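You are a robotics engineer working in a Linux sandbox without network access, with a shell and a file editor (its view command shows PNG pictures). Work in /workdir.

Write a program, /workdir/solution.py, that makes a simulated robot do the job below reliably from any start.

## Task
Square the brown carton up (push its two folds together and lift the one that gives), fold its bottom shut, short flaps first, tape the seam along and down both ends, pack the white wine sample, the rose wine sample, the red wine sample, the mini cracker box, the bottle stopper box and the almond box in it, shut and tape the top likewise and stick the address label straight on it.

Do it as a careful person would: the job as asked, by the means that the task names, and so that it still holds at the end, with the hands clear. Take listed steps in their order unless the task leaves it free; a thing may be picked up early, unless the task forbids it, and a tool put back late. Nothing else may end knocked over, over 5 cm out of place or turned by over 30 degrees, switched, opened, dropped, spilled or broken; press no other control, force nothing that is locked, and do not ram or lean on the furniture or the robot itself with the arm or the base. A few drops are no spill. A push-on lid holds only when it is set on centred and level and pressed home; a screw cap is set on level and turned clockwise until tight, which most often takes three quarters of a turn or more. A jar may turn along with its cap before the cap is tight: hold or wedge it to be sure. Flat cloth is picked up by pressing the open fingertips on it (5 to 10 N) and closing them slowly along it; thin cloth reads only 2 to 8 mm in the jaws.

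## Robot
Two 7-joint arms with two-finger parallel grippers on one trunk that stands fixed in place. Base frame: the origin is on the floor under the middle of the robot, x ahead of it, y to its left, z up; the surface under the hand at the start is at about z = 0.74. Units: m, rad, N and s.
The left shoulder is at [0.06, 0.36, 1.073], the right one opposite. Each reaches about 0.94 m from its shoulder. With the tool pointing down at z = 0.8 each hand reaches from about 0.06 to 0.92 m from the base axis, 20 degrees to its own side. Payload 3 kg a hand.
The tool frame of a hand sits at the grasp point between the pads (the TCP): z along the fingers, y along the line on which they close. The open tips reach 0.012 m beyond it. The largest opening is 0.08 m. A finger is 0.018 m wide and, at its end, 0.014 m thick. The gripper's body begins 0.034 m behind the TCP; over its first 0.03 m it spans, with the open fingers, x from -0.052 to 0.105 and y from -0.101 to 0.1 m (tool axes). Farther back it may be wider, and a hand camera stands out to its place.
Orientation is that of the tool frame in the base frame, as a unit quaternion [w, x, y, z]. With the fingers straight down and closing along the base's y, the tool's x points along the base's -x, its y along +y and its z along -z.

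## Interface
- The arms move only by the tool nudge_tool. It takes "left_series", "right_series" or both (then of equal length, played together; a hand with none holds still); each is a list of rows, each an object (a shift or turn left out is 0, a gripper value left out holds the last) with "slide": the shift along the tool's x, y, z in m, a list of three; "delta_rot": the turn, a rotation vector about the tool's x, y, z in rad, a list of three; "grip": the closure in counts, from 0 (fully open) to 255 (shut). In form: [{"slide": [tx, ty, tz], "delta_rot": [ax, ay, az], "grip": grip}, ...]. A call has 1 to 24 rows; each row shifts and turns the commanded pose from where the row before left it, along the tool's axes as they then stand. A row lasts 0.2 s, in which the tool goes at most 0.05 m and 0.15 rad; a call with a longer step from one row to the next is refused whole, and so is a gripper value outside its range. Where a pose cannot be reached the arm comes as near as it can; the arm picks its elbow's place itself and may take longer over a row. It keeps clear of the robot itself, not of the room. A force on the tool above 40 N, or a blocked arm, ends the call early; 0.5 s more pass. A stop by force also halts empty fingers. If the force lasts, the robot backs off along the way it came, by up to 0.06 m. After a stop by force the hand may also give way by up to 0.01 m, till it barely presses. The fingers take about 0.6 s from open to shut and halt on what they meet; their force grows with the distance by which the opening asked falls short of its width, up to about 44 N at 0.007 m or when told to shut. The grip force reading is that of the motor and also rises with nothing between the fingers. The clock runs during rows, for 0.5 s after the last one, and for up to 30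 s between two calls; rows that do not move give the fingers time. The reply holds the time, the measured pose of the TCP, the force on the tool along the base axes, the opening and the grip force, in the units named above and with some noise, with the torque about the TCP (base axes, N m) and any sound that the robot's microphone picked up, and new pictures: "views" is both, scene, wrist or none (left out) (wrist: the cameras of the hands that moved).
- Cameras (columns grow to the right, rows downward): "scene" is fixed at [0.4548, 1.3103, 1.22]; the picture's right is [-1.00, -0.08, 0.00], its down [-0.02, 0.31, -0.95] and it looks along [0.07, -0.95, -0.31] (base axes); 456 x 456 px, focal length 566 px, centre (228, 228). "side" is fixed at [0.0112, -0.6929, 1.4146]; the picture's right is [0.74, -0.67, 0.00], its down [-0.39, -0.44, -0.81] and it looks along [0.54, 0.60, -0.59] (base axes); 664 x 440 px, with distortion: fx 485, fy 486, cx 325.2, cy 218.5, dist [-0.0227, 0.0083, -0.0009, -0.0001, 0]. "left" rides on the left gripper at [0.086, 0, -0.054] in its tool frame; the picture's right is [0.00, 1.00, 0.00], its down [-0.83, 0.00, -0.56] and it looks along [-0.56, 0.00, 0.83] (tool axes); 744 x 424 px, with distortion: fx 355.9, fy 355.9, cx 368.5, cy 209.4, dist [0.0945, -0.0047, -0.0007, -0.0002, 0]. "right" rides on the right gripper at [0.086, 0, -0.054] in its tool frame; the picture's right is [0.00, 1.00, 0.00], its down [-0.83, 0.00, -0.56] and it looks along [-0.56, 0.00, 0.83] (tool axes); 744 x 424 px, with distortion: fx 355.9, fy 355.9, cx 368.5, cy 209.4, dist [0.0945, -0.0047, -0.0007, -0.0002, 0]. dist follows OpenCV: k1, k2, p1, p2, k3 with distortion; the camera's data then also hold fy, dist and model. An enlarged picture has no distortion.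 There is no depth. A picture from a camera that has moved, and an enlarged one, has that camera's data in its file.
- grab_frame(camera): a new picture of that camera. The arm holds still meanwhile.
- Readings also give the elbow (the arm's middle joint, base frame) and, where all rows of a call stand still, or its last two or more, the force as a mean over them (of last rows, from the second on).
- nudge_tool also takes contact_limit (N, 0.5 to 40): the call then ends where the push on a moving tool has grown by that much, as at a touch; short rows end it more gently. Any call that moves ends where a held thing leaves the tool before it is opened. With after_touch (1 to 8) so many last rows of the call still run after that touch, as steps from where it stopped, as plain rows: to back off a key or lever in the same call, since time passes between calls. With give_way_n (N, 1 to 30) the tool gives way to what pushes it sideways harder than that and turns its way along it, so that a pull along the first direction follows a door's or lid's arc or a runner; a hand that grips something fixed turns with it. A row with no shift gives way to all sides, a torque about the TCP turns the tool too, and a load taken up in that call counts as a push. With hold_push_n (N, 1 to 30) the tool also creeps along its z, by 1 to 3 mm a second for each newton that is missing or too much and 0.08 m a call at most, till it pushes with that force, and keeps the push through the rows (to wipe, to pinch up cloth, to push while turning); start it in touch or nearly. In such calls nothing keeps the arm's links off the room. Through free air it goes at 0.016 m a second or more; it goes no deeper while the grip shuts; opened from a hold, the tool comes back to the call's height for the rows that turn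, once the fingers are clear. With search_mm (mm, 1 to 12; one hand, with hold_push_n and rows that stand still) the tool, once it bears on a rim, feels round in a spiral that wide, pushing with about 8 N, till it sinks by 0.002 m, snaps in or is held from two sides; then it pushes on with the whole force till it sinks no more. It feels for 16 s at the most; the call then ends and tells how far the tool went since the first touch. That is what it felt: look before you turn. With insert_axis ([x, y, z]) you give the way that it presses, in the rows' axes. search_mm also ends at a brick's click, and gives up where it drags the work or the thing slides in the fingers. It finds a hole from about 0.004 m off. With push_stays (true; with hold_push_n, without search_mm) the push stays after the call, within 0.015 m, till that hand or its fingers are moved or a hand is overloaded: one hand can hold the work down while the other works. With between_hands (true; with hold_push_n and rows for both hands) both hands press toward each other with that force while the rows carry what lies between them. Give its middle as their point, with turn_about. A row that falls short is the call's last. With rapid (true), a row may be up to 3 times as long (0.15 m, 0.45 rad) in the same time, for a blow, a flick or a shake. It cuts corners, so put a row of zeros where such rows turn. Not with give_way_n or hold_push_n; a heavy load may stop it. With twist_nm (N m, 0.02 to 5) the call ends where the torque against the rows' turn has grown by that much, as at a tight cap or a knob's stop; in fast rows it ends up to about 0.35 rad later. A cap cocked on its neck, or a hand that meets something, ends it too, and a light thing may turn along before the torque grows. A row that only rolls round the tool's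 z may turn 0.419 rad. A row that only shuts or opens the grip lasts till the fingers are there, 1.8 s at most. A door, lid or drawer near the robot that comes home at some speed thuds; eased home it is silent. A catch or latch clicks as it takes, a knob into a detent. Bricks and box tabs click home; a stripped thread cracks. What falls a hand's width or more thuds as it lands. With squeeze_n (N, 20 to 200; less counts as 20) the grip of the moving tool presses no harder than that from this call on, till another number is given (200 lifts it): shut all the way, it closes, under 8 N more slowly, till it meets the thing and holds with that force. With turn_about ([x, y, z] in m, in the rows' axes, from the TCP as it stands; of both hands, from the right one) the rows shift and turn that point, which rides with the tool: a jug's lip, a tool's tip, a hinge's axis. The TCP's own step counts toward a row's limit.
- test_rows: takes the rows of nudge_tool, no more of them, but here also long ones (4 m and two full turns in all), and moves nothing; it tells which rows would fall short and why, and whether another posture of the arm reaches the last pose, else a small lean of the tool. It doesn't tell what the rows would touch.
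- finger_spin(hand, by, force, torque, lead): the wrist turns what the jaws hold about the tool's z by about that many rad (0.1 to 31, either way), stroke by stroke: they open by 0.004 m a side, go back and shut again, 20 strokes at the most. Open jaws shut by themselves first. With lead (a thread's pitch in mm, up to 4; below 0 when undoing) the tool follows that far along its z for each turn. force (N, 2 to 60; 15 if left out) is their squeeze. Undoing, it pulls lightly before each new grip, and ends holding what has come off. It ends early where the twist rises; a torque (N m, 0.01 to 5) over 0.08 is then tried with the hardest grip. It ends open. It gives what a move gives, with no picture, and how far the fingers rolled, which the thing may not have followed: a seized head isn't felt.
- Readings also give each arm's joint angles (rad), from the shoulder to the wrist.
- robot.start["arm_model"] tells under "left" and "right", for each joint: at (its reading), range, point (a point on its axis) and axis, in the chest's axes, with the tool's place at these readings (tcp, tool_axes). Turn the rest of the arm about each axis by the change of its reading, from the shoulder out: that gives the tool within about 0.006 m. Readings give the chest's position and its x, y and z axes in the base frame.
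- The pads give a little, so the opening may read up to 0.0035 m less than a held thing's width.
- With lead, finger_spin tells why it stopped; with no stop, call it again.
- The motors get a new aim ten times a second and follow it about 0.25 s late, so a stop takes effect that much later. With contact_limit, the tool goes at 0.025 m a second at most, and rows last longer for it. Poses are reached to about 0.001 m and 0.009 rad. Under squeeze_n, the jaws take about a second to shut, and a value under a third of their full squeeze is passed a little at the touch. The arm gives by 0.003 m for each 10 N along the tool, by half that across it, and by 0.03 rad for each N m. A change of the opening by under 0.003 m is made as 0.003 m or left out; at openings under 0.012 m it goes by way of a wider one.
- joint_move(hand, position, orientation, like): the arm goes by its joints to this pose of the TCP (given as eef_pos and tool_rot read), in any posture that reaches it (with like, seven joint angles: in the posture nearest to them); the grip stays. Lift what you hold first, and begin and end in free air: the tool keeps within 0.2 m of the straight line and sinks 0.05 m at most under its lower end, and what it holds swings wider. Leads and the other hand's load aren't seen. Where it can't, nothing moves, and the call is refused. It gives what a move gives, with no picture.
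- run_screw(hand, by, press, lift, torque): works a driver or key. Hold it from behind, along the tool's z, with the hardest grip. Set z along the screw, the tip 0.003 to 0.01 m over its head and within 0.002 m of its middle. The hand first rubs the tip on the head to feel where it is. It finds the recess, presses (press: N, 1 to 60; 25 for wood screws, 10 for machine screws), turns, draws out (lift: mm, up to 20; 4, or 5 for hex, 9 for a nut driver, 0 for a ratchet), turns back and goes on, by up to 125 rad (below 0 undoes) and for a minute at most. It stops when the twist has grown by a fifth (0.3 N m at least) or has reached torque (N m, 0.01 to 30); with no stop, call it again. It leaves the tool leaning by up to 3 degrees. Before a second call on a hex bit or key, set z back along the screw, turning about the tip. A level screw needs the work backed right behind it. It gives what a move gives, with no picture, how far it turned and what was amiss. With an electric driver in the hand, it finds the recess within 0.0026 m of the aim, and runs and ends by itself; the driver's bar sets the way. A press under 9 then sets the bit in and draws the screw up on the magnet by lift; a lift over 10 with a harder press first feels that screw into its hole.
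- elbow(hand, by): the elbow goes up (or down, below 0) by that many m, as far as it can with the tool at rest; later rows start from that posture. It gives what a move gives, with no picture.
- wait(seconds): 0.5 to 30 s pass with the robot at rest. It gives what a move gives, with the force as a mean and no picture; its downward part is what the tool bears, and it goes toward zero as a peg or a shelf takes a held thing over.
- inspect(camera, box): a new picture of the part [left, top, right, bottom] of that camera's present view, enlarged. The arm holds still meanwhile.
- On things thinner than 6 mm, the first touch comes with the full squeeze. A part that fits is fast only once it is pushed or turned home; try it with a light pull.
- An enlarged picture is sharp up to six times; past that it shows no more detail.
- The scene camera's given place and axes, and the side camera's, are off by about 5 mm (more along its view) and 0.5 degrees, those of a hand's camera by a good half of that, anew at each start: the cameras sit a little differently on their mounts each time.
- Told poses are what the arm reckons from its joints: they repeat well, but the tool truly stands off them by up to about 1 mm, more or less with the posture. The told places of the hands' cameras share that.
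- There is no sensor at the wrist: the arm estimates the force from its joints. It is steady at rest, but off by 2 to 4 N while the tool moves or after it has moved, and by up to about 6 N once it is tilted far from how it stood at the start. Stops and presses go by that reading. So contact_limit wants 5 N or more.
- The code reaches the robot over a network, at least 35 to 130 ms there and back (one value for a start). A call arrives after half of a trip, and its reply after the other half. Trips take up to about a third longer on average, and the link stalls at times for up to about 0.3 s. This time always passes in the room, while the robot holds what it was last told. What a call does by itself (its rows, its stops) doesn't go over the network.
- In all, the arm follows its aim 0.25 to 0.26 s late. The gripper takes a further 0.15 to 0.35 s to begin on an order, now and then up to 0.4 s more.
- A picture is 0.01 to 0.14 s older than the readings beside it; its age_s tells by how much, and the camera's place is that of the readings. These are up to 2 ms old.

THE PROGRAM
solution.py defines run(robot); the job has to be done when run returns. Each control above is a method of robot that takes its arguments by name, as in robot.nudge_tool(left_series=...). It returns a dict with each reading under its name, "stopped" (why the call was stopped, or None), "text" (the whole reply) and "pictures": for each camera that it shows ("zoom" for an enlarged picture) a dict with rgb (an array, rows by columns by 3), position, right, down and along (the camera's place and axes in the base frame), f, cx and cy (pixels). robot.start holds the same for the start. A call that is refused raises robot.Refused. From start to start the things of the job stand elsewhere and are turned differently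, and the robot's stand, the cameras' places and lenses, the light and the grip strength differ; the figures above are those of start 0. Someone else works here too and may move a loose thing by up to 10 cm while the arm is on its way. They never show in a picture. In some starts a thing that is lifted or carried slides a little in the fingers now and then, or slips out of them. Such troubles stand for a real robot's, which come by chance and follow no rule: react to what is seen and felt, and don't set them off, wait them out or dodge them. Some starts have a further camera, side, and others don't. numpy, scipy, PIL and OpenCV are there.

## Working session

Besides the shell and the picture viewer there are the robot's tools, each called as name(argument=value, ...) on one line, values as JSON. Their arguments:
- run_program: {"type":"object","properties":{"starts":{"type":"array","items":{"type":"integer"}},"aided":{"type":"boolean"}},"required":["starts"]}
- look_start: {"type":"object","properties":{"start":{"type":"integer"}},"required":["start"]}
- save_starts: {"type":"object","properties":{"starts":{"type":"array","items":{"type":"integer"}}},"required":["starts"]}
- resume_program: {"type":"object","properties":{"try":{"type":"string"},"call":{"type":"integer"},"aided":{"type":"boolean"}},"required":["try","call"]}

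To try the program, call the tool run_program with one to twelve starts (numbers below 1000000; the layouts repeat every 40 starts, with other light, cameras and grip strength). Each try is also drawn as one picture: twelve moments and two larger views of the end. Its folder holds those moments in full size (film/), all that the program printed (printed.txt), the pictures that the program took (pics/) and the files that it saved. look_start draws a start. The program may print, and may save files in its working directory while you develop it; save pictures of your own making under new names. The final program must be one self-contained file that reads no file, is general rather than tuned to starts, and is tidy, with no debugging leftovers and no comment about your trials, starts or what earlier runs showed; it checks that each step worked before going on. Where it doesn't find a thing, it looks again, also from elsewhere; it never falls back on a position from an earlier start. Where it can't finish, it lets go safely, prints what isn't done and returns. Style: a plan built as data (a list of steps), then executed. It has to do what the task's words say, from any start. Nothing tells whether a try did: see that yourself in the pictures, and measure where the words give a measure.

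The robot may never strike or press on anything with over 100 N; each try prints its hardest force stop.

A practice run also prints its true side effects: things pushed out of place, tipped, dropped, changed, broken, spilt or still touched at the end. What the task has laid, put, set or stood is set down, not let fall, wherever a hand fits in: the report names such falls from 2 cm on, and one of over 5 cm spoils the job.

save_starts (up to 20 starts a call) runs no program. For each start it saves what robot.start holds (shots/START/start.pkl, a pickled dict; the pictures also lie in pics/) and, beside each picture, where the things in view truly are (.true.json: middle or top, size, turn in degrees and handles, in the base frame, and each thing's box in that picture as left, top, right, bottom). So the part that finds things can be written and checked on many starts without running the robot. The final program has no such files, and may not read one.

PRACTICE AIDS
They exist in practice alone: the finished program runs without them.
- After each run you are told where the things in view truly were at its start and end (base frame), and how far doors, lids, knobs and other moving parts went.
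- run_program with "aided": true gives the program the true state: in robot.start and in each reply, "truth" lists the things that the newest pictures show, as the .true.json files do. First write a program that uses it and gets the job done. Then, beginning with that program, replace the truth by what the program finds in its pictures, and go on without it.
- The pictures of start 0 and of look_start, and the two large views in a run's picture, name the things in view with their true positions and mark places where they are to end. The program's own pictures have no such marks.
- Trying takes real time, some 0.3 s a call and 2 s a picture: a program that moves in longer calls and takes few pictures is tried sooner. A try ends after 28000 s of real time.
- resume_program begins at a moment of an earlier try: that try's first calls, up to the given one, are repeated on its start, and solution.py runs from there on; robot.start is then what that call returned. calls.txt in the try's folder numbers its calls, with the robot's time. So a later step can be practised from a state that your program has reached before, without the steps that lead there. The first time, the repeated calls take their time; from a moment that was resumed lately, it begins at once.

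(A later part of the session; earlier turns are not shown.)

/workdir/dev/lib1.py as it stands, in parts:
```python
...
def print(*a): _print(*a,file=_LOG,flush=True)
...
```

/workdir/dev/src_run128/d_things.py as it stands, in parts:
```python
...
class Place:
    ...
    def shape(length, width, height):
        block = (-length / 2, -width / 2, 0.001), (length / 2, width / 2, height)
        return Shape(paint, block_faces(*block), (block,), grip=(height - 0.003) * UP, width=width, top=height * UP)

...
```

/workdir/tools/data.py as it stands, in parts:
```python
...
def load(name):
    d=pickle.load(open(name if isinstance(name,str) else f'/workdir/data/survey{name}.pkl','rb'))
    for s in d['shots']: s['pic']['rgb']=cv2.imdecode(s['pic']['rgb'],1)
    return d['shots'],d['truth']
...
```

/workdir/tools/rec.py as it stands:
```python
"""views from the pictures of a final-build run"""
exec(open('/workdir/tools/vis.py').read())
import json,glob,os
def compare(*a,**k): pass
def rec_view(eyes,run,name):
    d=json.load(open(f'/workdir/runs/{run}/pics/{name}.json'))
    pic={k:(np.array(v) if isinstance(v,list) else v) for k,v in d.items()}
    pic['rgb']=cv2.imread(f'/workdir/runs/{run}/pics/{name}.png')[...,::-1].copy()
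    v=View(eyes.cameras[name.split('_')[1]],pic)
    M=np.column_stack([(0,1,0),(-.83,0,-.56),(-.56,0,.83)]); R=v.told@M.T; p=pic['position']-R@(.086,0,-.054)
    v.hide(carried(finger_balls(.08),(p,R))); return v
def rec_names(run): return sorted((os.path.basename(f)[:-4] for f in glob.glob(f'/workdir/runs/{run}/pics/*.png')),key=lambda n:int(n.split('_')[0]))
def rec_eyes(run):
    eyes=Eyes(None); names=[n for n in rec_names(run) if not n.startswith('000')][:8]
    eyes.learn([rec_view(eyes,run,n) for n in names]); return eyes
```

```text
truly, at the start (base frame, m): brown carton middle [0.612, 0.277, 0.742], turned 4.0 degrees; white wine sample middle [0.696, 0.67, 0.758], turned -122.0 degrees; brown carton inside top [0.615, 0.233, 0.828], turned 4.0 degrees; rose wine sample middle [0.512, 0.684, 0.758], turned 1.0 degrees; red wine sample middle [0.778, 0.524, 0.758], turned 143.0 degrees; mini cracker box middle [0.621, 0.503, 0.757], turned -152.0 degrees; bottle stopper box middle [0.572, 0.609, 0.756], turned 177.0 degrees; almond box middle [0.472, 0.48, 0.755], turned -46.0 degrees; address label middle [0.723, -0.249, 0.815], turned -77.0 degrees; red tape gun middle [0.719, -0.028, 0.769], turned -7.0 degrees; brown carton left bottom flap middle [0.583, 0.185, 0.749], turned to 0.0 degrees (shut 90.0, open 0.0); brown carton front bottom flap middle [0.618, 0.183, 0.742], turned to 0.0 degrees (shut 90.0, open 0.0); brown carton left wall middle [0.577, 0.275, 0.749], turned to 2.0 degrees (shut 90.0, open 0.0); brown carton back bottom flap middle [0.788, 0.196, 0.752], turned to 0.0 degrees (shut 90.0, open 0.0); brown carton left top flap middle [0.57, 0.364, 0.749], turned to 0.0 degrees (shut 90.0, open 0.0); brown carton right bottom flap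 middle [0.823, 0.202, 0.745], turned to -0.0 degrees (shut 90.0, open 0.0)
truly, at the end (base frame, m): brown carton middle [0.55, 0.292, 0.792], turned 0.0 degrees; white wine sample middle [0.645, 0.19, 0.765], turned 90.0 degrees; brown carton inside top [0.549, 0.205, 0.748], turned 0.0 degrees; rose wine sample middle [0.45, 0.188, 0.765], turned -90.0 degrees; red wine sample middle [0.609, 0.188, 0.765], turned 90.0 degrees; mini cracker box middle [0.489, 0.188, 0.764], turned 90.0 degrees; bottle stopper box middle [0.549, 0.188, 0.759], turned 89.0 degrees; almond box middle [0.548, 0.188, 0.79], turned -90.0 degrees; address label middle [0.559, 0.164, 0.845], turned -90.0 degrees; brown carton front top flap middle [0.55, 0.249, 0.843], turned to 90.2 degrees (shut 90.0, open 0.0); brown carton left top flap middle [0.471, 0.205, 0.839], turned to 89.9 degrees (shut 90.0, open 0.0); brown carton left wall middle [0.428, 0.206, 0.792], turned to 89.9 degrees (shut 90.0, open 0.0); brown carton back top flap middle [0.549, 0.161, 0.843], turned to 90.2 degrees (shut 90.0, open 0.0); brown carton right top flap middle [0.628, 0.205, 0.839], turned to 89.9 degrees (shut 90.0, open 0.0)
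truly, parts that move: brown carton left bottom flap turns from 90 (shut) to 0 (open) degrees: 0 at the start, 0 to 120.7 on the way, 89.7 at the end; brown carton front bottom flap turns from 90 (shut) to 0 (open) degrees: 0 at the start, -1.5 to 90.3 on the way, 90 at the end; brown carton left wall turns from 90 (shut) to 0 (open) degrees: 2 at the start, 2 to 113.4 on the way, 89.9 at the end; brown carton back bottom flap turns from 90 (shut) to 0 (open) degrees: 0 at the start, -2.8 to 90.3 on the way, 90 at the end; brown carton left top flap turns from 90 (shut) to 0 (open) degrees: 0 at the start, -1.5 to 119.9 on the way, 89.9 at the end; brown carton right bottom flap turns from 90 (shut) to 0 (open) degrees: -0 at the start, -0.1 to 118.9 on the way, 89.7 at the end; brown carton front top flap turns from 90 (shut) to 0 (open) degrees: 0 at the start, -1.5 to 90.3 on the way, 90.2 at the end; brown carton back top flap turns from 90 (shut) to 0 (open) degrees: 0 at the start, -0.4 to 90.3 on the way, 90.2 at the end
tape the bottom: the tape gun has slid in the hand
tape the bottom: stopped in row 13 (right hand): the held thing left the tool; the commanded pose is now the measured one
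The parcel is packed, taped and labelled.

start 340: the program ran to its end; ended at 1383 s after 696 calls; force stops 0; side effects: none; picture: runs/128_start340/film.png
truly, at the start (base frame, m): brown carton middle [0.623, -0.07, 0.742], turned -134.0 degrees; white wine sample middle [0.67, 0.315, 0.758], turned 143.0 degrees; brown carton inside top [0.591, -0.039, 0.828], turned -134.0 degrees; rose wine sample middle [0.554, 0.299, 0.758], turned -108.0 degrees; red wine sample middle [0.888, 0.208, 0.758], turned 13.0 degrees; mini cracker box middle [0.763, 0.156, 0.757], turned -61.0 degrees; bottle stopper box middle [0.592, 0.165, 0.756], turned -28.0 degrees; almond box middle [0.779, 0.278, 0.755], turned 15.0 degrees; address label middle [0.513, -0.606, 0.815], turned -90.0 degrees; brown carton back wall middle [0.505, -0.192, 0.752], turned to 178.0 degrees (shut 90.0, open 0.0); brown carton back top flap middle [0.573, -0.258, 0.752], turned to 0.0 degrees (shut 90.0, open 0.0); brown carton right wall middle [0.48, -0.218, 0.745], turned to 2.0 degrees (shut 90.0, open 0.0); brown carton right top flap middle [0.545, -0.28, 0.745], turned to -0.0 degrees (shut 90.0, open 0.0); brown carton back bottom flap middle [0.437, -0.127, 0.752], turned to 0.0 degrees (shut 90.0, open 0.0); brown carton front top flap middle [0.69, -0.135, 0.742], turned to 0.0 degrees (shut 90.0, open 0.0); brown carton left wall middle [0.647, -0.045, 0.749], turned to 2.0 degrees (shut 90.0, open 0.0)
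truly, at the end (base frame, m): brown carton middle [0.596, 0.214, 0.792], turned -5.0 degrees; white wine sample middle [0.685, 0.098, 0.765], turned 85.0 degrees; brown carton inside top [0.589, 0.128, 0.748], turned -5.0 degrees; rose wine sample middle [0.49, 0.115, 0.765], turned -95.0 degrees; red wine sample middle [0.649, 0.103, 0.765], turned -95.0 degrees; mini cracker box middle [0.529, 0.112, 0.764], turned -95.0 degrees; bottle stopper box middle [0.59, 0.109, 0.759], turned -95.0 degrees; almond box middle [0.59, 0.112, 0.79], turned -96.0 degrees; address label middle [0.593, 0.086, 0.845], turned -94.0 degrees; label feeder middle [0.539, -0.606, 0.777], turned -90.0 degrees; red tape gun middle [0.629, -0.376, 0.769], turned -2.0 degrees; brown carton front top flap middle [0.593, 0.171, 0.843], turned to 90.2 degrees (shut 90.0, open 0.0)
truly, parts that move: brown carton back wall turns from 90 (shut) to 0 (open) degrees: 178 at the start, 45 to 178 on the way, 90.1 at the end; brown carton back top flap turns from 90 (shut) to 0 (open) degrees: 0 at the start, -0.1 to 90.3 on the way, 90.2 at the end; brown carton right wall turns from 90 (shut) to 0 (open) degrees: 2 at the start, 2 to 135 on the way, 89.9 at the end; brown carton right top flap turns from 90 (shut) to 0 (open) degrees: -0 at the start, -0.1 to 122.3 on the way, 89.9 at the end; brown carton back bottom flap turns from 90 (shut) to 0 (open) degrees: 0 at the start, -2.9 to 90.3 on the way, 90 at the end; brown carton front top flap turns from 90 (shut) to 0 (open) degrees: 0 at the start, -1.5 to 90.3 on the way, 90.2 at the end; brown carton left wall turns from 90 (shut) to 0 (open) degrees: 2 at the start, 2 to 115.4 on the way, 89.9 at the end; brown carton left bottom flap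 turns from 90 (shut) to 0 (open) degrees: 0 at the start, 0 to 121.9 on the way, 89.7 at the end
tape the bottom: stopped in row 22 (right hand): the held thing left the tool; the commanded pose is now the measured one
tape the bottom: the tape gun has slid in the hand
tape the bottom: stopped in row 23 (right hand): the held thing left the tool; the commanded pose is now the measured one
pack the red wine sample: stopped in row 6 (left hand): the held thing left the tool; the commanded pose is now the measured one
The parcel is packed, taped and labelled.

start 341: the program ran to its end; ended at 1353 s after 671 calls; force stops 0; side effects: none; picture: runs/128_start341/film.png
truly, at the start (base frame, m): brown carton middle [0.604, 0.14, 0.742], turned -77.0 degrees; white wine sample middle [0.575, 0.358, 0.758], turned -30.0 degrees; brown carton inside top [0.561, 0.13, 0.828], turned -77.0 degrees; rose wine sample middle [0.721, 0.336, 0.758], turned -23.0 degrees; red wine sample middle [0.856, 0.233, 0.758], turned -39.0 degrees; mini cracker box middle [0.846, 0.517, 0.757], turned -146.0 degrees; bottle stopper box middle [0.537, 0.453, 0.756], turned 19.0 degrees; almond box middle [0.69, 0.509, 0.755], turned 139.0 degrees; address label middle [0.681, -0.409, 0.815], turned -90.0 degrees; brown carton back bottom flap middle [0.552, -0.047, 0.752], turned to 0.0 degrees (shut 90.0, open 0.0); brown carton right bottom flap middle [0.564, -0.08, 0.745], turned to -0.0 degrees (shut 90.0, open 0.0); brown carton back wall middle [0.644, -0.025, 0.752], turned to 178.0 degrees (shut 90.0, open 0.0); brown carton front bottom flap middle [0.513, 0.119, 0.742], turned to 0.0 degrees (shut 90.0, open 0.0); brown carton right wall middle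 [0.652, -0.059, 0.745], turned to 2.0 degrees (shut 90.0, open 0.0); brown carton left bottom flap middle [0.508, 0.154, 0.749], turned to 0.0 degrees (shut 90.0, open 0.0); brown carton left wall middle [0.596, 0.175, 0.749], turned to 2.0 degrees (shut 90.0, open 0.0)
truly, at the end (base frame, m): brown carton middle [0.618, 0.214, 0.792], turned -4.0 degrees; white wine sample middle [0.706, 0.101, 0.765], turned 85.0 degrees; brown carton inside top [0.612, 0.127, 0.748], turned -4.0 degrees; rose wine sample middle [0.513, 0.116, 0.765], turned -94.0 degrees; red wine sample middle [0.67, 0.105, 0.765], turned 85.0 degrees; mini cracker box middle [0.552, 0.112, 0.764], turned 86.0 degrees; bottle stopper box middle [0.611, 0.109, 0.759], turned -94.0 degrees; almond box middle [0.61, 0.109, 0.79], turned 86.0 degrees; address label middle [0.616, 0.085, 0.845], turned -96.0 degrees
truly, parts that move: brown carton back bottom flap turns from 90 (shut) to 0 (open) degrees: 0 at the start, -3 to 90.3 on the way, 90 at the end; brown carton right bottom flap turns from 90 (shut) to 0 (open) degrees: -0 at the start, -0 to 119.1 on the way, 89.7 at the end; brown carton back wall turns from 90 (shut) to 0 (open) degrees: 178 at the start, 45 to 178 on the way, 90.2 at the end; brown carton front bottom flap turns from 90 (shut) to 0 (open) degrees: 0 at the start, -1.4 to 90.3 on the way, 90 at the end; brown carton right wall turns from 90 (shut) to 0 (open) degrees: 2 at the start, 2 to 135 on the way, 89.8 at the end; brown carton left bottom flap turns from 90 (shut) to 0 (open) degrees: 0 at the start, 0 to 124.2 on the way, 89.7 at the end; brown carton left wall turns from 90 (shut) to 0 (open) degrees: 2 at the start, 2 to 113.5 on the way, 89.8 at the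 end; brown carton left top flap turns from 90 (shut) to 0 (open) degrees: 0 at the start, 0 to 120.4 on the way, 89.9 at the end
pack the almond box: stopped in row 12 (left hand): the held thing left the tool; the commanded pose is now the measured one
tape the top: stopped in row 15 (right hand): the held thing left the tool; the commanded pose is now the measured one
The parcel is packed, taped and labelled.

start 345: the program ran to its end; ended at 1183 s after 581 calls; force stops 0; side effects: none; picture: runs/128_start345/film.png
truly, at the start (base frame, m): brown carton middle [0.607, -0.066, 0.742], turned -97.0 degrees; white wine sample middle [0.54, 0.101, 0.758], turned -17.0 degrees; brown carton inside top [0.563, -0.061, 0.828], turned -97.0 degrees; rose wine sample middle [0.849, 0.259, 0.758], turned -9.0 degrees; red wine sample middle [0.805, -0.175, 0.758], turned 164.0 degrees; mini cracker box middle [0.688, 0.286, 0.757], turned -72.0 degrees; bottle stopper box middle [0.76, 0.26, 0.756], turned 82.0 degrees; almond box middle [0.839, 0.16, 0.755], turned -3.0 degrees; address label middle [0.576, -0.612, 0.815], turned -97.0 degrees; brown carton back wall middle [0.587, -0.235, 0.752], turned to 178.0 degrees (shut 90.0, open 0.0); brown carton right wall middle [0.582, -0.27, 0.745], turned to 2.0 degrees (shut 90.0, open 0.0); brown carton right bottom flap middle [0.493, -0.259, 0.745], turned to -0.0 degrees (shut 90.0, open 0.0); brown carton back bottom flap middle [0.493, -0.224, 0.752], turned to 0.0 degrees (shut 90.0, open 0.0); brown carton right top flap middle [0.672, -0.281, 0.745], turned to -0.0 degrees (shut 90.0, open 0.0); red tape gun middle [0.578, -0.456, 0.769], turned -7.0 degrees; brown carton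 back top flap middle [0.68, -0.246, 0.752], turned to 0.0 degrees (shut 90.0, open 0.0)
truly, at the end (base frame, m): brown carton middle [0.597, 0.207, 0.792], turned -5.0 degrees; white wine sample middle [0.685, 0.094, 0.765], turned 86.0 degrees; brown carton inside top [0.59, 0.121, 0.748], turned -5.0 degrees; rose wine sample middle [0.492, 0.11, 0.765], turned -95.0 degrees; red wine sample middle [0.649, 0.098, 0.765], turned 86.0 degrees; mini cracker box middle [0.531, 0.107, 0.764], turned -95.0 degrees; bottle stopper box middle [0.591, 0.1, 0.759], turned -99.0 degrees; almond box middle [0.589, 0.101, 0.79], turned -94.0 degrees; address label middle [0.597, 0.077, 0.845], turned -94.0 degrees; red tape gun middle [0.581, -0.457, 0.769], turned -7.0 degrees; label feeder middle [0.602, -0.615, 0.777], turned -97.0 degrees
truly, parts that move: brown carton back wall turns from 90 (shut) to 0 (open) degrees: 178 at the start, 45 to 178 on the way, 90.2 at the end; brown carton right wall turns from 90 (shut) to 0 (open) degrees: 2 at the start, 2 to 135 on the way, 89.8 at the end; brown carton right bottom flap turns from 90 (shut) to 0 (open) degrees: -0 at the start, -0 to 120.5 on the way, 89.7 at the end; brown carton back bottom flap turns from 90 (shut) to 0 (open) degrees: 0 at the start, -2.8 to 90.3 on the way, 90 at the end; brown carton right top flap turns from 90 (shut) to 0 (open) degrees: -0 at the start, -0 to 121.2 on the way, 89.9 at the end; brown carton back top flap turns from 90 (shut) to 0 (open) degrees: 0 at the start, 0 to 90.3 on the way, 90.2 at the end; brown carton left bottom flap turns from 90 (shut) to 0 (open) degrees: 0 at the start, 0 to 120.6 on the way, 89.7 at the end; brown carton left wall turns from 90 (shut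) to 0 (open) degrees: 2 at the start, 2 to 113.9 on the way, 89.8 at the end
The parcel is packed, taped and labelled.

start 351: the program ran to its end; ended at 1046 s after 517 calls; force stops 0; side effects: none; picture: runs/128_start351/film.png
truly, at the start (base frame, m): brown carton middle [0.575, 0.073, 0.742], turned -82.0 degrees; white wine sample middle [0.47, 0.228, 0.758], turned 22.0 degrees; brown carton inside top [0.531, 0.067, 0.828], turned -82.0 degrees; rose wine sample middle [0.67, 0.27, 0.758], turned -158.0 degrees; red wine sample middle [0.761, 0.02, 0.758], turned -75.0 degrees; mini cracker box middle [0.399, 0.4, 0.757], turned 121.0 degrees; bottle stopper box middle [0.779, 0.324, 0.756], turned 138.0 degrees; almond box middle [0.719, 0.424, 0.755], turned -65.0 degrees; address label middle [0.681, -0.463, 0.815], turned -82.0 degrees; brown carton back wall middle [0.597, -0.096, 0.752], turned to 178.0 degrees (shut 90.0, open 0.0); brown carton right wall middle [0.602, -0.131, 0.745], turned to 2.0 degrees (shut 90.0, open 0.0); brown carton back top flap middle [0.69, -0.083, 0.752], turned to 0.0 degrees (shut 90.0, open 0.0); red tape gun middle [0.645, -0.311, 0.769], turned 8.0 degrees; brown carton right bottom flap middle [0.513, -0.142, 0.745], turned to -0.0 degrees (shut 90.0, open 0.0); brown carton back bottom flap middle [0.504, -0.108, 0.752], turned to 0.0 degrees (shut 90.0, open 0.0); brown carton left wall middle [0.571, 0.107, 0.749], turned to 2.0 degrees (shut 90.0, open 0.0)
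truly, at the end (base frame, m): brown carton middle [0.545, 0.268, 0.792], turned 2.0 degrees; white wine sample middle [0.645, 0.162, 0.765], turned -86.0 degrees; brown carton inside top [0.548, 0.181, 0.748], turned 2.0 degrees; rose wine sample middle [0.451, 0.156, 0.765], turned -89.0 degrees; red wine sample middle [0.609, 0.165, 0.765], turned -87.0 degrees; mini cracker box middle [0.49, 0.158, 0.764], turned 91.0 degrees; bottle stopper box middle [0.551, 0.162, 0.759], turned 92.0 degrees; almond box middle [0.548, 0.161, 0.79], turned -88.0 degrees; address label middle [0.56, 0.137, 0.845], turned -86.0 degrees; brown carton front top flap middle [0.547, 0.225, 0.843], turned to 90.2 degrees (shut 90.0, open 0.0); brown carton left top flap middle [0.47, 0.178, 0.839], turned to 89.9 degrees (shut 90.0, open 0.0); brown carton left wall middle [0.426, 0.177, 0.792], turned to 89.9 degrees (shut 90.0, open 0.0)
truly, parts that move: brown carton back wall turns from 90 (shut) to 0 (open) degrees: 178 at the start, 45.2 to 178 on the way, 90.1 at the end; brown carton right wall turns from 90 (shut) to 0 (open) degrees: 2 at the start, 2 to 134.8 on the way, 89.9 at the end; brown carton back top flap turns from 90 (shut) to 0 (open) degrees: 0 at the start, -0.2 to 90.3 on the way, 90.2 at the end; brown carton right bottom flap turns from 90 (shut) to 0 (open) degrees: -0 at the start, -0 to 117.6 on the way, 89.7 at the end; brown carton back bottom flap turns from 90 (shut) to 0 (open) degrees: 0 at the start, -3.1 to 90.3 on the way, 90 at the end; brown carton left wall turns from 90 (shut) to 0 (open) degrees: 2 at the start, 2 to 112.4 on the way, 89.9 at the end; brown carton front top flap turns from 90 (shut) to 0 (open) degrees: 0 at the start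, -0.6 to 90.3 on the way, 90.2 at the end; brown carton left top flap turns from 90 (shut) to 0 (open) degrees: 0 at the start, -1.5 to 120.9 on the way, 89.9 at the end
The parcel is packed, taped and labelled.

start 359: the program ran to its end; ended at 1317 s after 666 calls; force stops 0; side effects: none; picture: runs/128_start359/film.png
truly, at the start (base frame, m): brown carton middle [0.541, -0.032, 0.742], turned -68.0 degrees; white wine sample middle [0.37, 0.363, 0.758], turned -54.0 degrees; brown carton inside top [0.5, -0.049, 0.828], turned -68.0 degrees; rose wine sample middle [0.712, 0.139, 0.758], turned -27.0 degrees; red wine sample middle [0.503, 0.168, 0.758], turned -176.0 degrees; mini cracker box middle [0.359, 0.167, 0.757], turned 147.0 degrees; bottle stopper box middle [0.487, 0.242, 0.756], turned 53.0 degrees; almond box middle [0.646, 0.256, 0.755], turned -161.0 degrees; address label middle [0.753, -0.542, 0.815], turned -110.0 degrees; brown carton back bottom flap middle [0.518, -0.225, 0.752], turned to 0.0 degrees (shut 90.0, open 0.0); brown carton back wall middle [0.605, -0.19, 0.752], turned to 178.0 degrees (shut 90.0, open 0.0); brown carton right bottom flap middle [0.534, -0.256, 0.745], turned to -0.0 degrees (shut 90.0, open 0.0); red tape gun middle [0.638, -0.371, 0.769], turned -2.0 degrees; brown carton back top flap middle [0.692, -0.155, 0.752], turned to 0.0 degrees (shut 90.0, open 0.0); brown carton left top flap middle [0.612, 0.034, 0.749], turned to 0.0 degrees (shut 90.0, open 0.0); brown carton left wall middle [0.528, 0.001, 0.749], turned to 2.0 degrees (shut 90.0, open 0.0)
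truly, at the end (base frame, m): brown carton middle [0.546, 0.279, 0.792], turned 0.0 degrees; white wine sample middle [0.642, 0.172, 0.765], turned -90.0 degrees; brown carton inside top [0.546, 0.192, 0.748], turned 0.0 degrees; rose wine sample middle [0.446, 0.175, 0.765], turned 90.0 degrees; red wine sample middle [0.606, 0.173, 0.765], turned 90.0 degrees; bottle stopper box middle [0.548, 0.173, 0.759], turned -90.0 degrees; almond box middle [0.545, 0.174, 0.79], turned -90.0 degrees; address label middle [0.553, 0.151, 0.845], turned -89.0 degrees; brown carton front top flap middle [0.546, 0.236, 0.843], turned to 90.2 degrees (shut 90.0, open 0.0); brown carton left top flap middle [0.467, 0.192, 0.839], turned to 89.9 degrees (shut 90.0, open 0.0); brown carton left wall middle [0.424, 0.193, 0.792], turned to 89.9 degrees (shut 90.0, open 0.0); brown carton back top flap middle [0.546, 0.148, 0.843], turned to 90.2 degrees (shut 90.0, open 0.0)
truly, parts that move: brown carton back bottom flap turns from 90 (shut) to 0 (open) degrees: 0 at the start, -2.8 to 90.3 on the way, 90 at the end; brown carton back wall turns from 90 (shut) to 0 (open) degrees: 178 at the start, 45.4 to 178 on the way, 90.1 at the end; brown carton right bottom flap turns from 90 (shut) to 0 (open) degrees: -0 at the start, -0 to 119.5 on the way, 89.7 at the end; brown carton back top flap turns from 90 (shut) to 0 (open) degrees: 0 at the start, 0 to 90.2 on the way, 90.2 at the end; brown carton left top flap turns from 90 (shut) to 0 (open) degrees: 0 at the start, -1.5 to 120.4 on the way, 89.9 at the end; brown carton left wall turns from 90 (shut) to 0 (open) degrees: 2 at the start, 2 to 113 on the way, 89.9 at the end; brown carton front bottom flap turns from 90 (shut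) to 0 (open) degrees: 0 at the start, -1.5 to 90.3 on the way, 90 at the end; brown carton left bottom flap turns from 90 (shut) to 0 (open) degrees: 0 at the start, 0 to 120.3 on the way, 89.7 at the end
The parcel is packed, taped and labelled.
```

```bash
cd /workdir; python3 tools/ends.py 128 88 324 325 328 330 334 340 341 345 351 359 359 | tr '\n' ';'; python3 -c "
import cv2,numpy as np
i=cv2.imread('view/a.png'); h=i.shape[0]//2; i=np.hstack([i[:h],i[h:]]); cv2.imwrite('view/a.png',cv2.resize(i,None,fx=.64,fy=.64,interpolation=cv2.INTER_AREA))"
cat > /tmp/g11.py <<'E'
exec(open('/workdir/tools/rec.py').read())
for n in rec_names('128_start315')[12:60]:
    d=json.load(open(f'/workdir/runs/128_start315/pics/{n}.json')); p,a=np.array(d['position']),np.array(d['along'])
    rgb=cv2.imread(f'/workdir/runs/128_start315/pics/{n}.png'); o=[]
    for q in ((.873,.085,.776),(.962,.126,.776)):
        e=np.array(q)-p; u=d['cx']+d['f']*(e@d['right'])/(e@a); v=d['cy']+d['f']*(e@d['down'])/(e@a)
        o.append(rgb[int(v)-3:int(v)+4,int(u)-3:int(u)+4].mean((0,1))[::-1].astype(int) if 4<u<740 and 4<v<420 else None)
    print(n,np.round(p,2),*o)
E
python3 /tmp/g11.py | head -32; sed -n '/^def stretch/,/^def /p;/^def wrist/,/^def /p;/^def rising/,/^def /p' src/*.py; grep -n "_HOLDS = " -A3 src/g_carry.py
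```

```text
88 10 2;324 2 2;325 2 2;328 2 2;330 2 2;334 2 2;340 2 2;341 2 2;345 2 2;351 2 2;359 2 2;359 2 2;026_left [0.55 0.25 0.99] [147  96  93] [173 173 168]
029_left [0.55 0.25 0.88] None None
041_left [0.63 0.28 1.12] [116  74  73] [ 97 104 112]
046_left [0.41 0.11 0.99] None None
048_left [0.41 0.1  0.88] None None
061_left [0.49 0.41 1.11] [128  68  74] None
067_left [0.77 0.04 0.96] [109  51  54] [ 99 104 110]
069_left [0.77 0.04 0.85] [104  33  41] [130  79  78]
075_left [0.63 0.01 1.2 ] [ 91  96 103] [148  93  91]
077_left [0.62 0.17 1.2 ] [ 89  93 100] [125  68  69]
080_left [0.73 0.29 1.2 ] [100 107 115] [132  78  79]
082_left [0.76 0.14 1.2 ] None None
088_left [0.66 0.08 0.99] [80 83 88] [127  64  66]
090_left [0.66 0.08 0.87] None None
101_left [0.66 0.11 1.11] [85 89 95] [119  64  64]
117_right [0.6  0.03 1.2 ] [85 89 95] [95 32 39]
120_right [ 0.6  -0.14  1.2 ] [81 85 91] [110  53  56]
122_right [ 0.72 -0.26  1.2 ] [101 106 113] [131  66  69]
124_right [ 0.74 -0.1   1.2 ] None None
130_left [0.72 0.1  0.99] [77 80 86] [105  53  54]
132_left [0.72 0.1  0.87] [71 74 78] None
142_left [0.67 0.14 1.11] [87 91 98] [118  63  64]
def wrist(pose):
    return pose[0] - 0.207 * pose[1][:, 2]


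def stretch(hand, p):
def stretch(hand, p):
    """How far a point lies from a shoulder, seen from above."""
    return math.dist(p[:2], SHOULDER[hand][:2])


def grid(*lines):
def rising(hand, pose, z):
    """Two poses that lead up to a height: straight up, and then a little nearer if the arm is far out."""
    nearer = unit(at_height(SHOULDER[hand] - pose[0], 0)) * np.interp(stretch(hand, pose[0]), [0.7, 0.78], [0, 0.05])
    return [moved(pose, 0.56 * (z - pose[0][2]) * UP), moved(pose, (z - pose[0][2]) * UP + nearer)]


class Rig:
    """The robot's controls, with poses in the base frame."""

    def __init__(self, robot):
        self.robot = robot
        self.reading = robot.start
        self.arms = {hand: Arm(robot.start, hand) for hand in HANDS}
        self.aim = {hand: self.pose(hand) for hand in HANDS}

    def pose(self, hand):
        w, x, y, z = self.reading[hand + "_tool_rot"]
        return np.array(self.reading[hand + "_eef_pos"]), Rotation.from_quat([x, y, z, w]).as_matrix()

    def heard(self, sound):
        return bool(re.search(rf"heard:.*\b{sound}\b", self.reading["text"]))

    def width(self, hand):
        return self.reading[hand + "_grip_width"]

    def squeeze(self, hand):
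        return self.reading[hand + "_gripper_force"]

    def holds(self, hand):
        return self.squeeze(hand) > 0.9 and self.width(hand) > 0.012

    def joints(self, hand):
        return np.array(self.reading[hand + "_joint angles"])

    def call(self, control, **arguments):
        self.reading = getattr(self.robot, control)(**arguments)
        if self.reading["stopped"]:
            self.aim = {hand: self.pose(hand) for hand in HANDS}
        return self.reading["stopped"]

    def wait(self, seconds):
        self.call("wait", seconds=seconds)

    def grip(self, openings, squeeze=None):
        """Opens or shuts hands, given as {hand: opening}; a squeeze holds until the next one is given."""
        rows = {hand + "_series": [{"grip": round(255 * (1 - opening / OPEN))}] for hand, opening in openings.items()}
        self.call("nudge_tool", **rows, **({"squeeze_n": squeeze} if squeeze else {}))

    def stations(self, ways, pace, swing):
        """The ways cut into rows, each a {hand: pose}."""
        rows, here = [], {hand: self.aim[hand] for hand in ways}
        for poses in zip(*ways.values()):
            there = dict(zip(ways, poses))
            steps = [apart(here[hand], there[hand]) for hand in ways]
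            count = max(1, *(max(distance / pace, angle / swing) for distance, angle in steps))
            rows += [{hand: between(here[hand], there[hand], share) for hand in ways}
                     for share in span(0, 1, 1 / count)]
            here = there
        return rows

    def follow(self, ways, pace=0.045, swing=0.14, gently=False, pressing=False, touch=None, **options):
        """Takes the hands along {hand: poses} together. With touch (N), tells whether they met something."""
        if touch:
            options["contact_limit"] = touch
        rows = self.stations(ways, pace, swing)
        size = 20 if gently else 24
        for first in range(0, len(rows), size):
            part = rows[first:first + size]
            if gently:
                part = self.eased(part)
            series = {hand + "_series": self.series(hand, [row[hand] for row in part]) for hand in ways}
            stopped = self.call("nudge_tool", **series, **options)
            if stopped and touch and "as much as was asked" in stopped:
                return True
            if stopped:
                raise Trouble(stopped)
            for hand in ways:
                distance, angle = apart(self.pose(hand), self.aim[hand])
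                short = (distance > 0.016 or angle > 0.07 + 0.04 * pressing) and "hold_push_n" not in options
                if short or not (pressing or touch):
                    self.aim[hand] = self.pose(hand)
                if short:
                    raise Trouble(f"the {hand} hand fell short by {distance:.3f} m and {angle:.2f} rad")
        return False

    def eased(self, rows):
        """The rows with the first and the last cut up, for a soft start and stop."""
        def part(a, b, share):
            return {hand: between(a[hand], b[hand], share) for hand in b}

        if len(rows) == 1:
            rows = [part(self.aim, rows[0], 0.5), rows[0]]
        return ([part(self.aim, rows[0], share) for share in (0.15, 0.5)] + rows[:-1]
                + [part(rows[-2], rows[-1], share) for share in (0.5, 0.85)] + rows[-1:])

    def series(self, hand, poses):
        rows = []
        for p, rotation in poses:
            p0, rotation0 = self.aim[hand]
            rows.append({"slide": (rotation0.T @ (p - p0)).tolist(),
                         "delta_rot": to_rotvec(rotation0.T @ rotation).tolist()})
            self.aim[hand] = p, rotation
        return rows

    def move(self, hand, *poses, **options):
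        return self.follow({hand: poses}, **options)

    def shift(self, hand, *shifts, **options):
        """Moves a hand by one shift after another."""
        return self.move(hand, *(moved(self.aim[hand], shift) for shift in np.cumsum(shifts, 0)), **options)

    def rise(self, hand, z):
        """Lifts a hand to a height, if it is lower."""
        if self.aim[hand][0][2] < z - 0.005:
            self.move(hand, *rising(hand, self.aim[hand], z))

    def swing(self, hand, *way, beside=None):
        """Goes through free air by the joints to the first pose of a way, in a posture that suits all of it."""
        if not self.swung(hand, way, beside):
            self.swung(hand, [REST[hand]], None)
            if not self.swung(hand, way, beside):
                self.move(hand, way[0])

    def swung(self, hand, way, beside):
        other = self.arms[OTHER[hand]].balls(self.joints(OTHER[hand])[None])[0]
        posture, _ = self.arms[hand].plan(way, self.joints(hand), other, beside)
        if _ < 0.15: log('  COMFORT', hand, '%.2f' % _)  # dev
        x, y, z, w = Rotation.from_matrix(way[0][1]).as_quat().tolist()
        try:
            stopped = self.call("joint_move", hand=hand, position=way[0][0].tolist(), orientation=[w, x, y, z],
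                                like=posture.tolist())
        except self.robot.Refused:
            log('  REFUSED', hand, way[0][0], sys.exc_info()[1])  # dev
            return False
        self.aim[hand] = self.pose(hand)
        if stopped:
            raise Trouble(stopped)
        return True

    def rest(self, *hands):
        for hand in hands:
            if sum(apart(self.aim[hand], REST[hand])) > 0.03:
                self.rise(hand, FREE)
                self.swing(hand, REST[hand])

    def comfort(self, hand, way):
        return self.arms[hand].plan(way)[1]


# ---------------------------------------------------------------- the things of the job

@dataclass(frozen=True, eq=False)
class Shape:
    """A thing as it lies: its paint, the faces that bear it, and blocks (least and most corner) that it fills.

    It is looked for at the yaws, and taken as found if its outline matches so well.
    A hand takes it at the grip, across the width that it has there, or drags it by pressing on the top.
    If it stands on its edge, its underside faces left (1) or right (-1).
    """
    paint: tuple
    faces: np.ndarray
    blocks: tuple
    yaws: range = range(0, 180, 10)
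    match: float = 0.4
    grip: np.ndarray = None
    width: float = 0.0
    top: np.ndarray = None
    underside: int = 0

    @property
    def size(self):
        return np.ptp(np.reshape(self.blocks, (-1, 3)), axis=0)


@dataclass
class Place:
    """Where a thing is: its middle and the bearing of its length."""
    middle: np.ndarray
    yaw: float
    shape: Shape = None

    @property
    def along(self):
        return heading(self.yaw)

    @property
    def across(self):
        return heading(self.yaw + 90)

    @property
    def axes(self):
        return np.column_stack([self.along, self.across, UP])

    def at(self, along=0.0, across=0.0, up=0.0):
        return self.middle + self.axes @ (along, across, up)

    def outer(self, points):
        """Points given in the thing's own axes, in the base frame."""
        return points @ self.axes.T + self.middle

    def inner(self, points):
        return (points - self.middle) @ self.axes


def block_faces(least, most):
62:PACKING_HOLDS = [Hold(LEFT, end, 0.005, margin=margin) for margin in (0.011, 0.007) for end in (-1, 1)]
63:MOVING_HOLDS = sorted((Hold(hand, end, offset, pitch, roll, margin) for hand in HANDS for end in (-1, 1)
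64-                       for offset in (0, 0.018, -0.018) for pitch in (0, 15, -15, 30, -30, 45, -45)
65-                       for roll in (0, 15, -15, 27, -27) for margin in (0.011, 0.007)),
66-                      key=lambda hold: abs(hold.pitch) + 2 * abs(hold.roll) + 600 * abs(hold.offset)
--
68:PLAIN_HOLDS = [Hold(hand, end, 0) for hand in (RIGHT, LEFT) for end in (1, -1)]
69:GUN_HOLDS = [GUN_HOLD, *sorted((hold for hold in MOVING_HOLDS if not hold.offset), key=lambda hold: hold.hand == LEFT)]
70-
71-
72-def first_hold(job, name, holds, goal=None):
```

View /workdir/view/a.png

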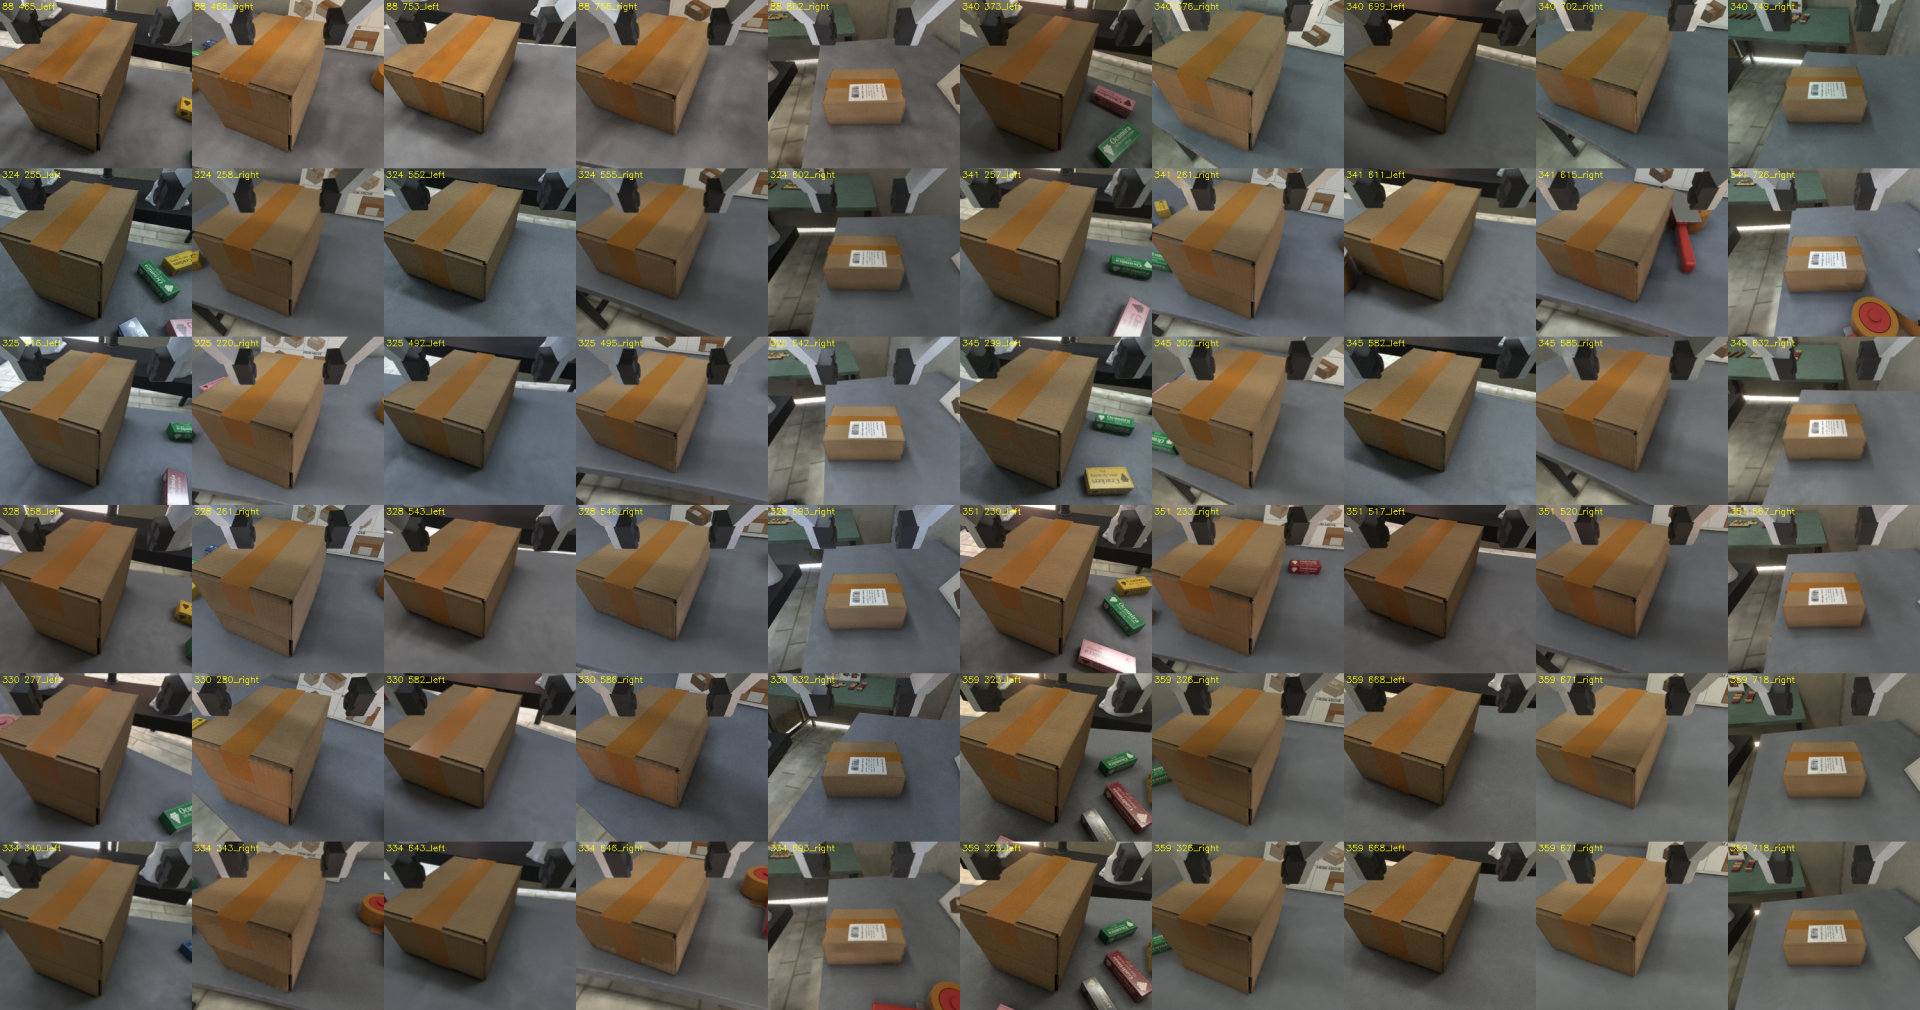

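```bash
cd /workdir && cmp solution.py dev/final_128.py && echo same && python3 -m py_compile solution.py && echo compiles
```

```text
same
compiles
```

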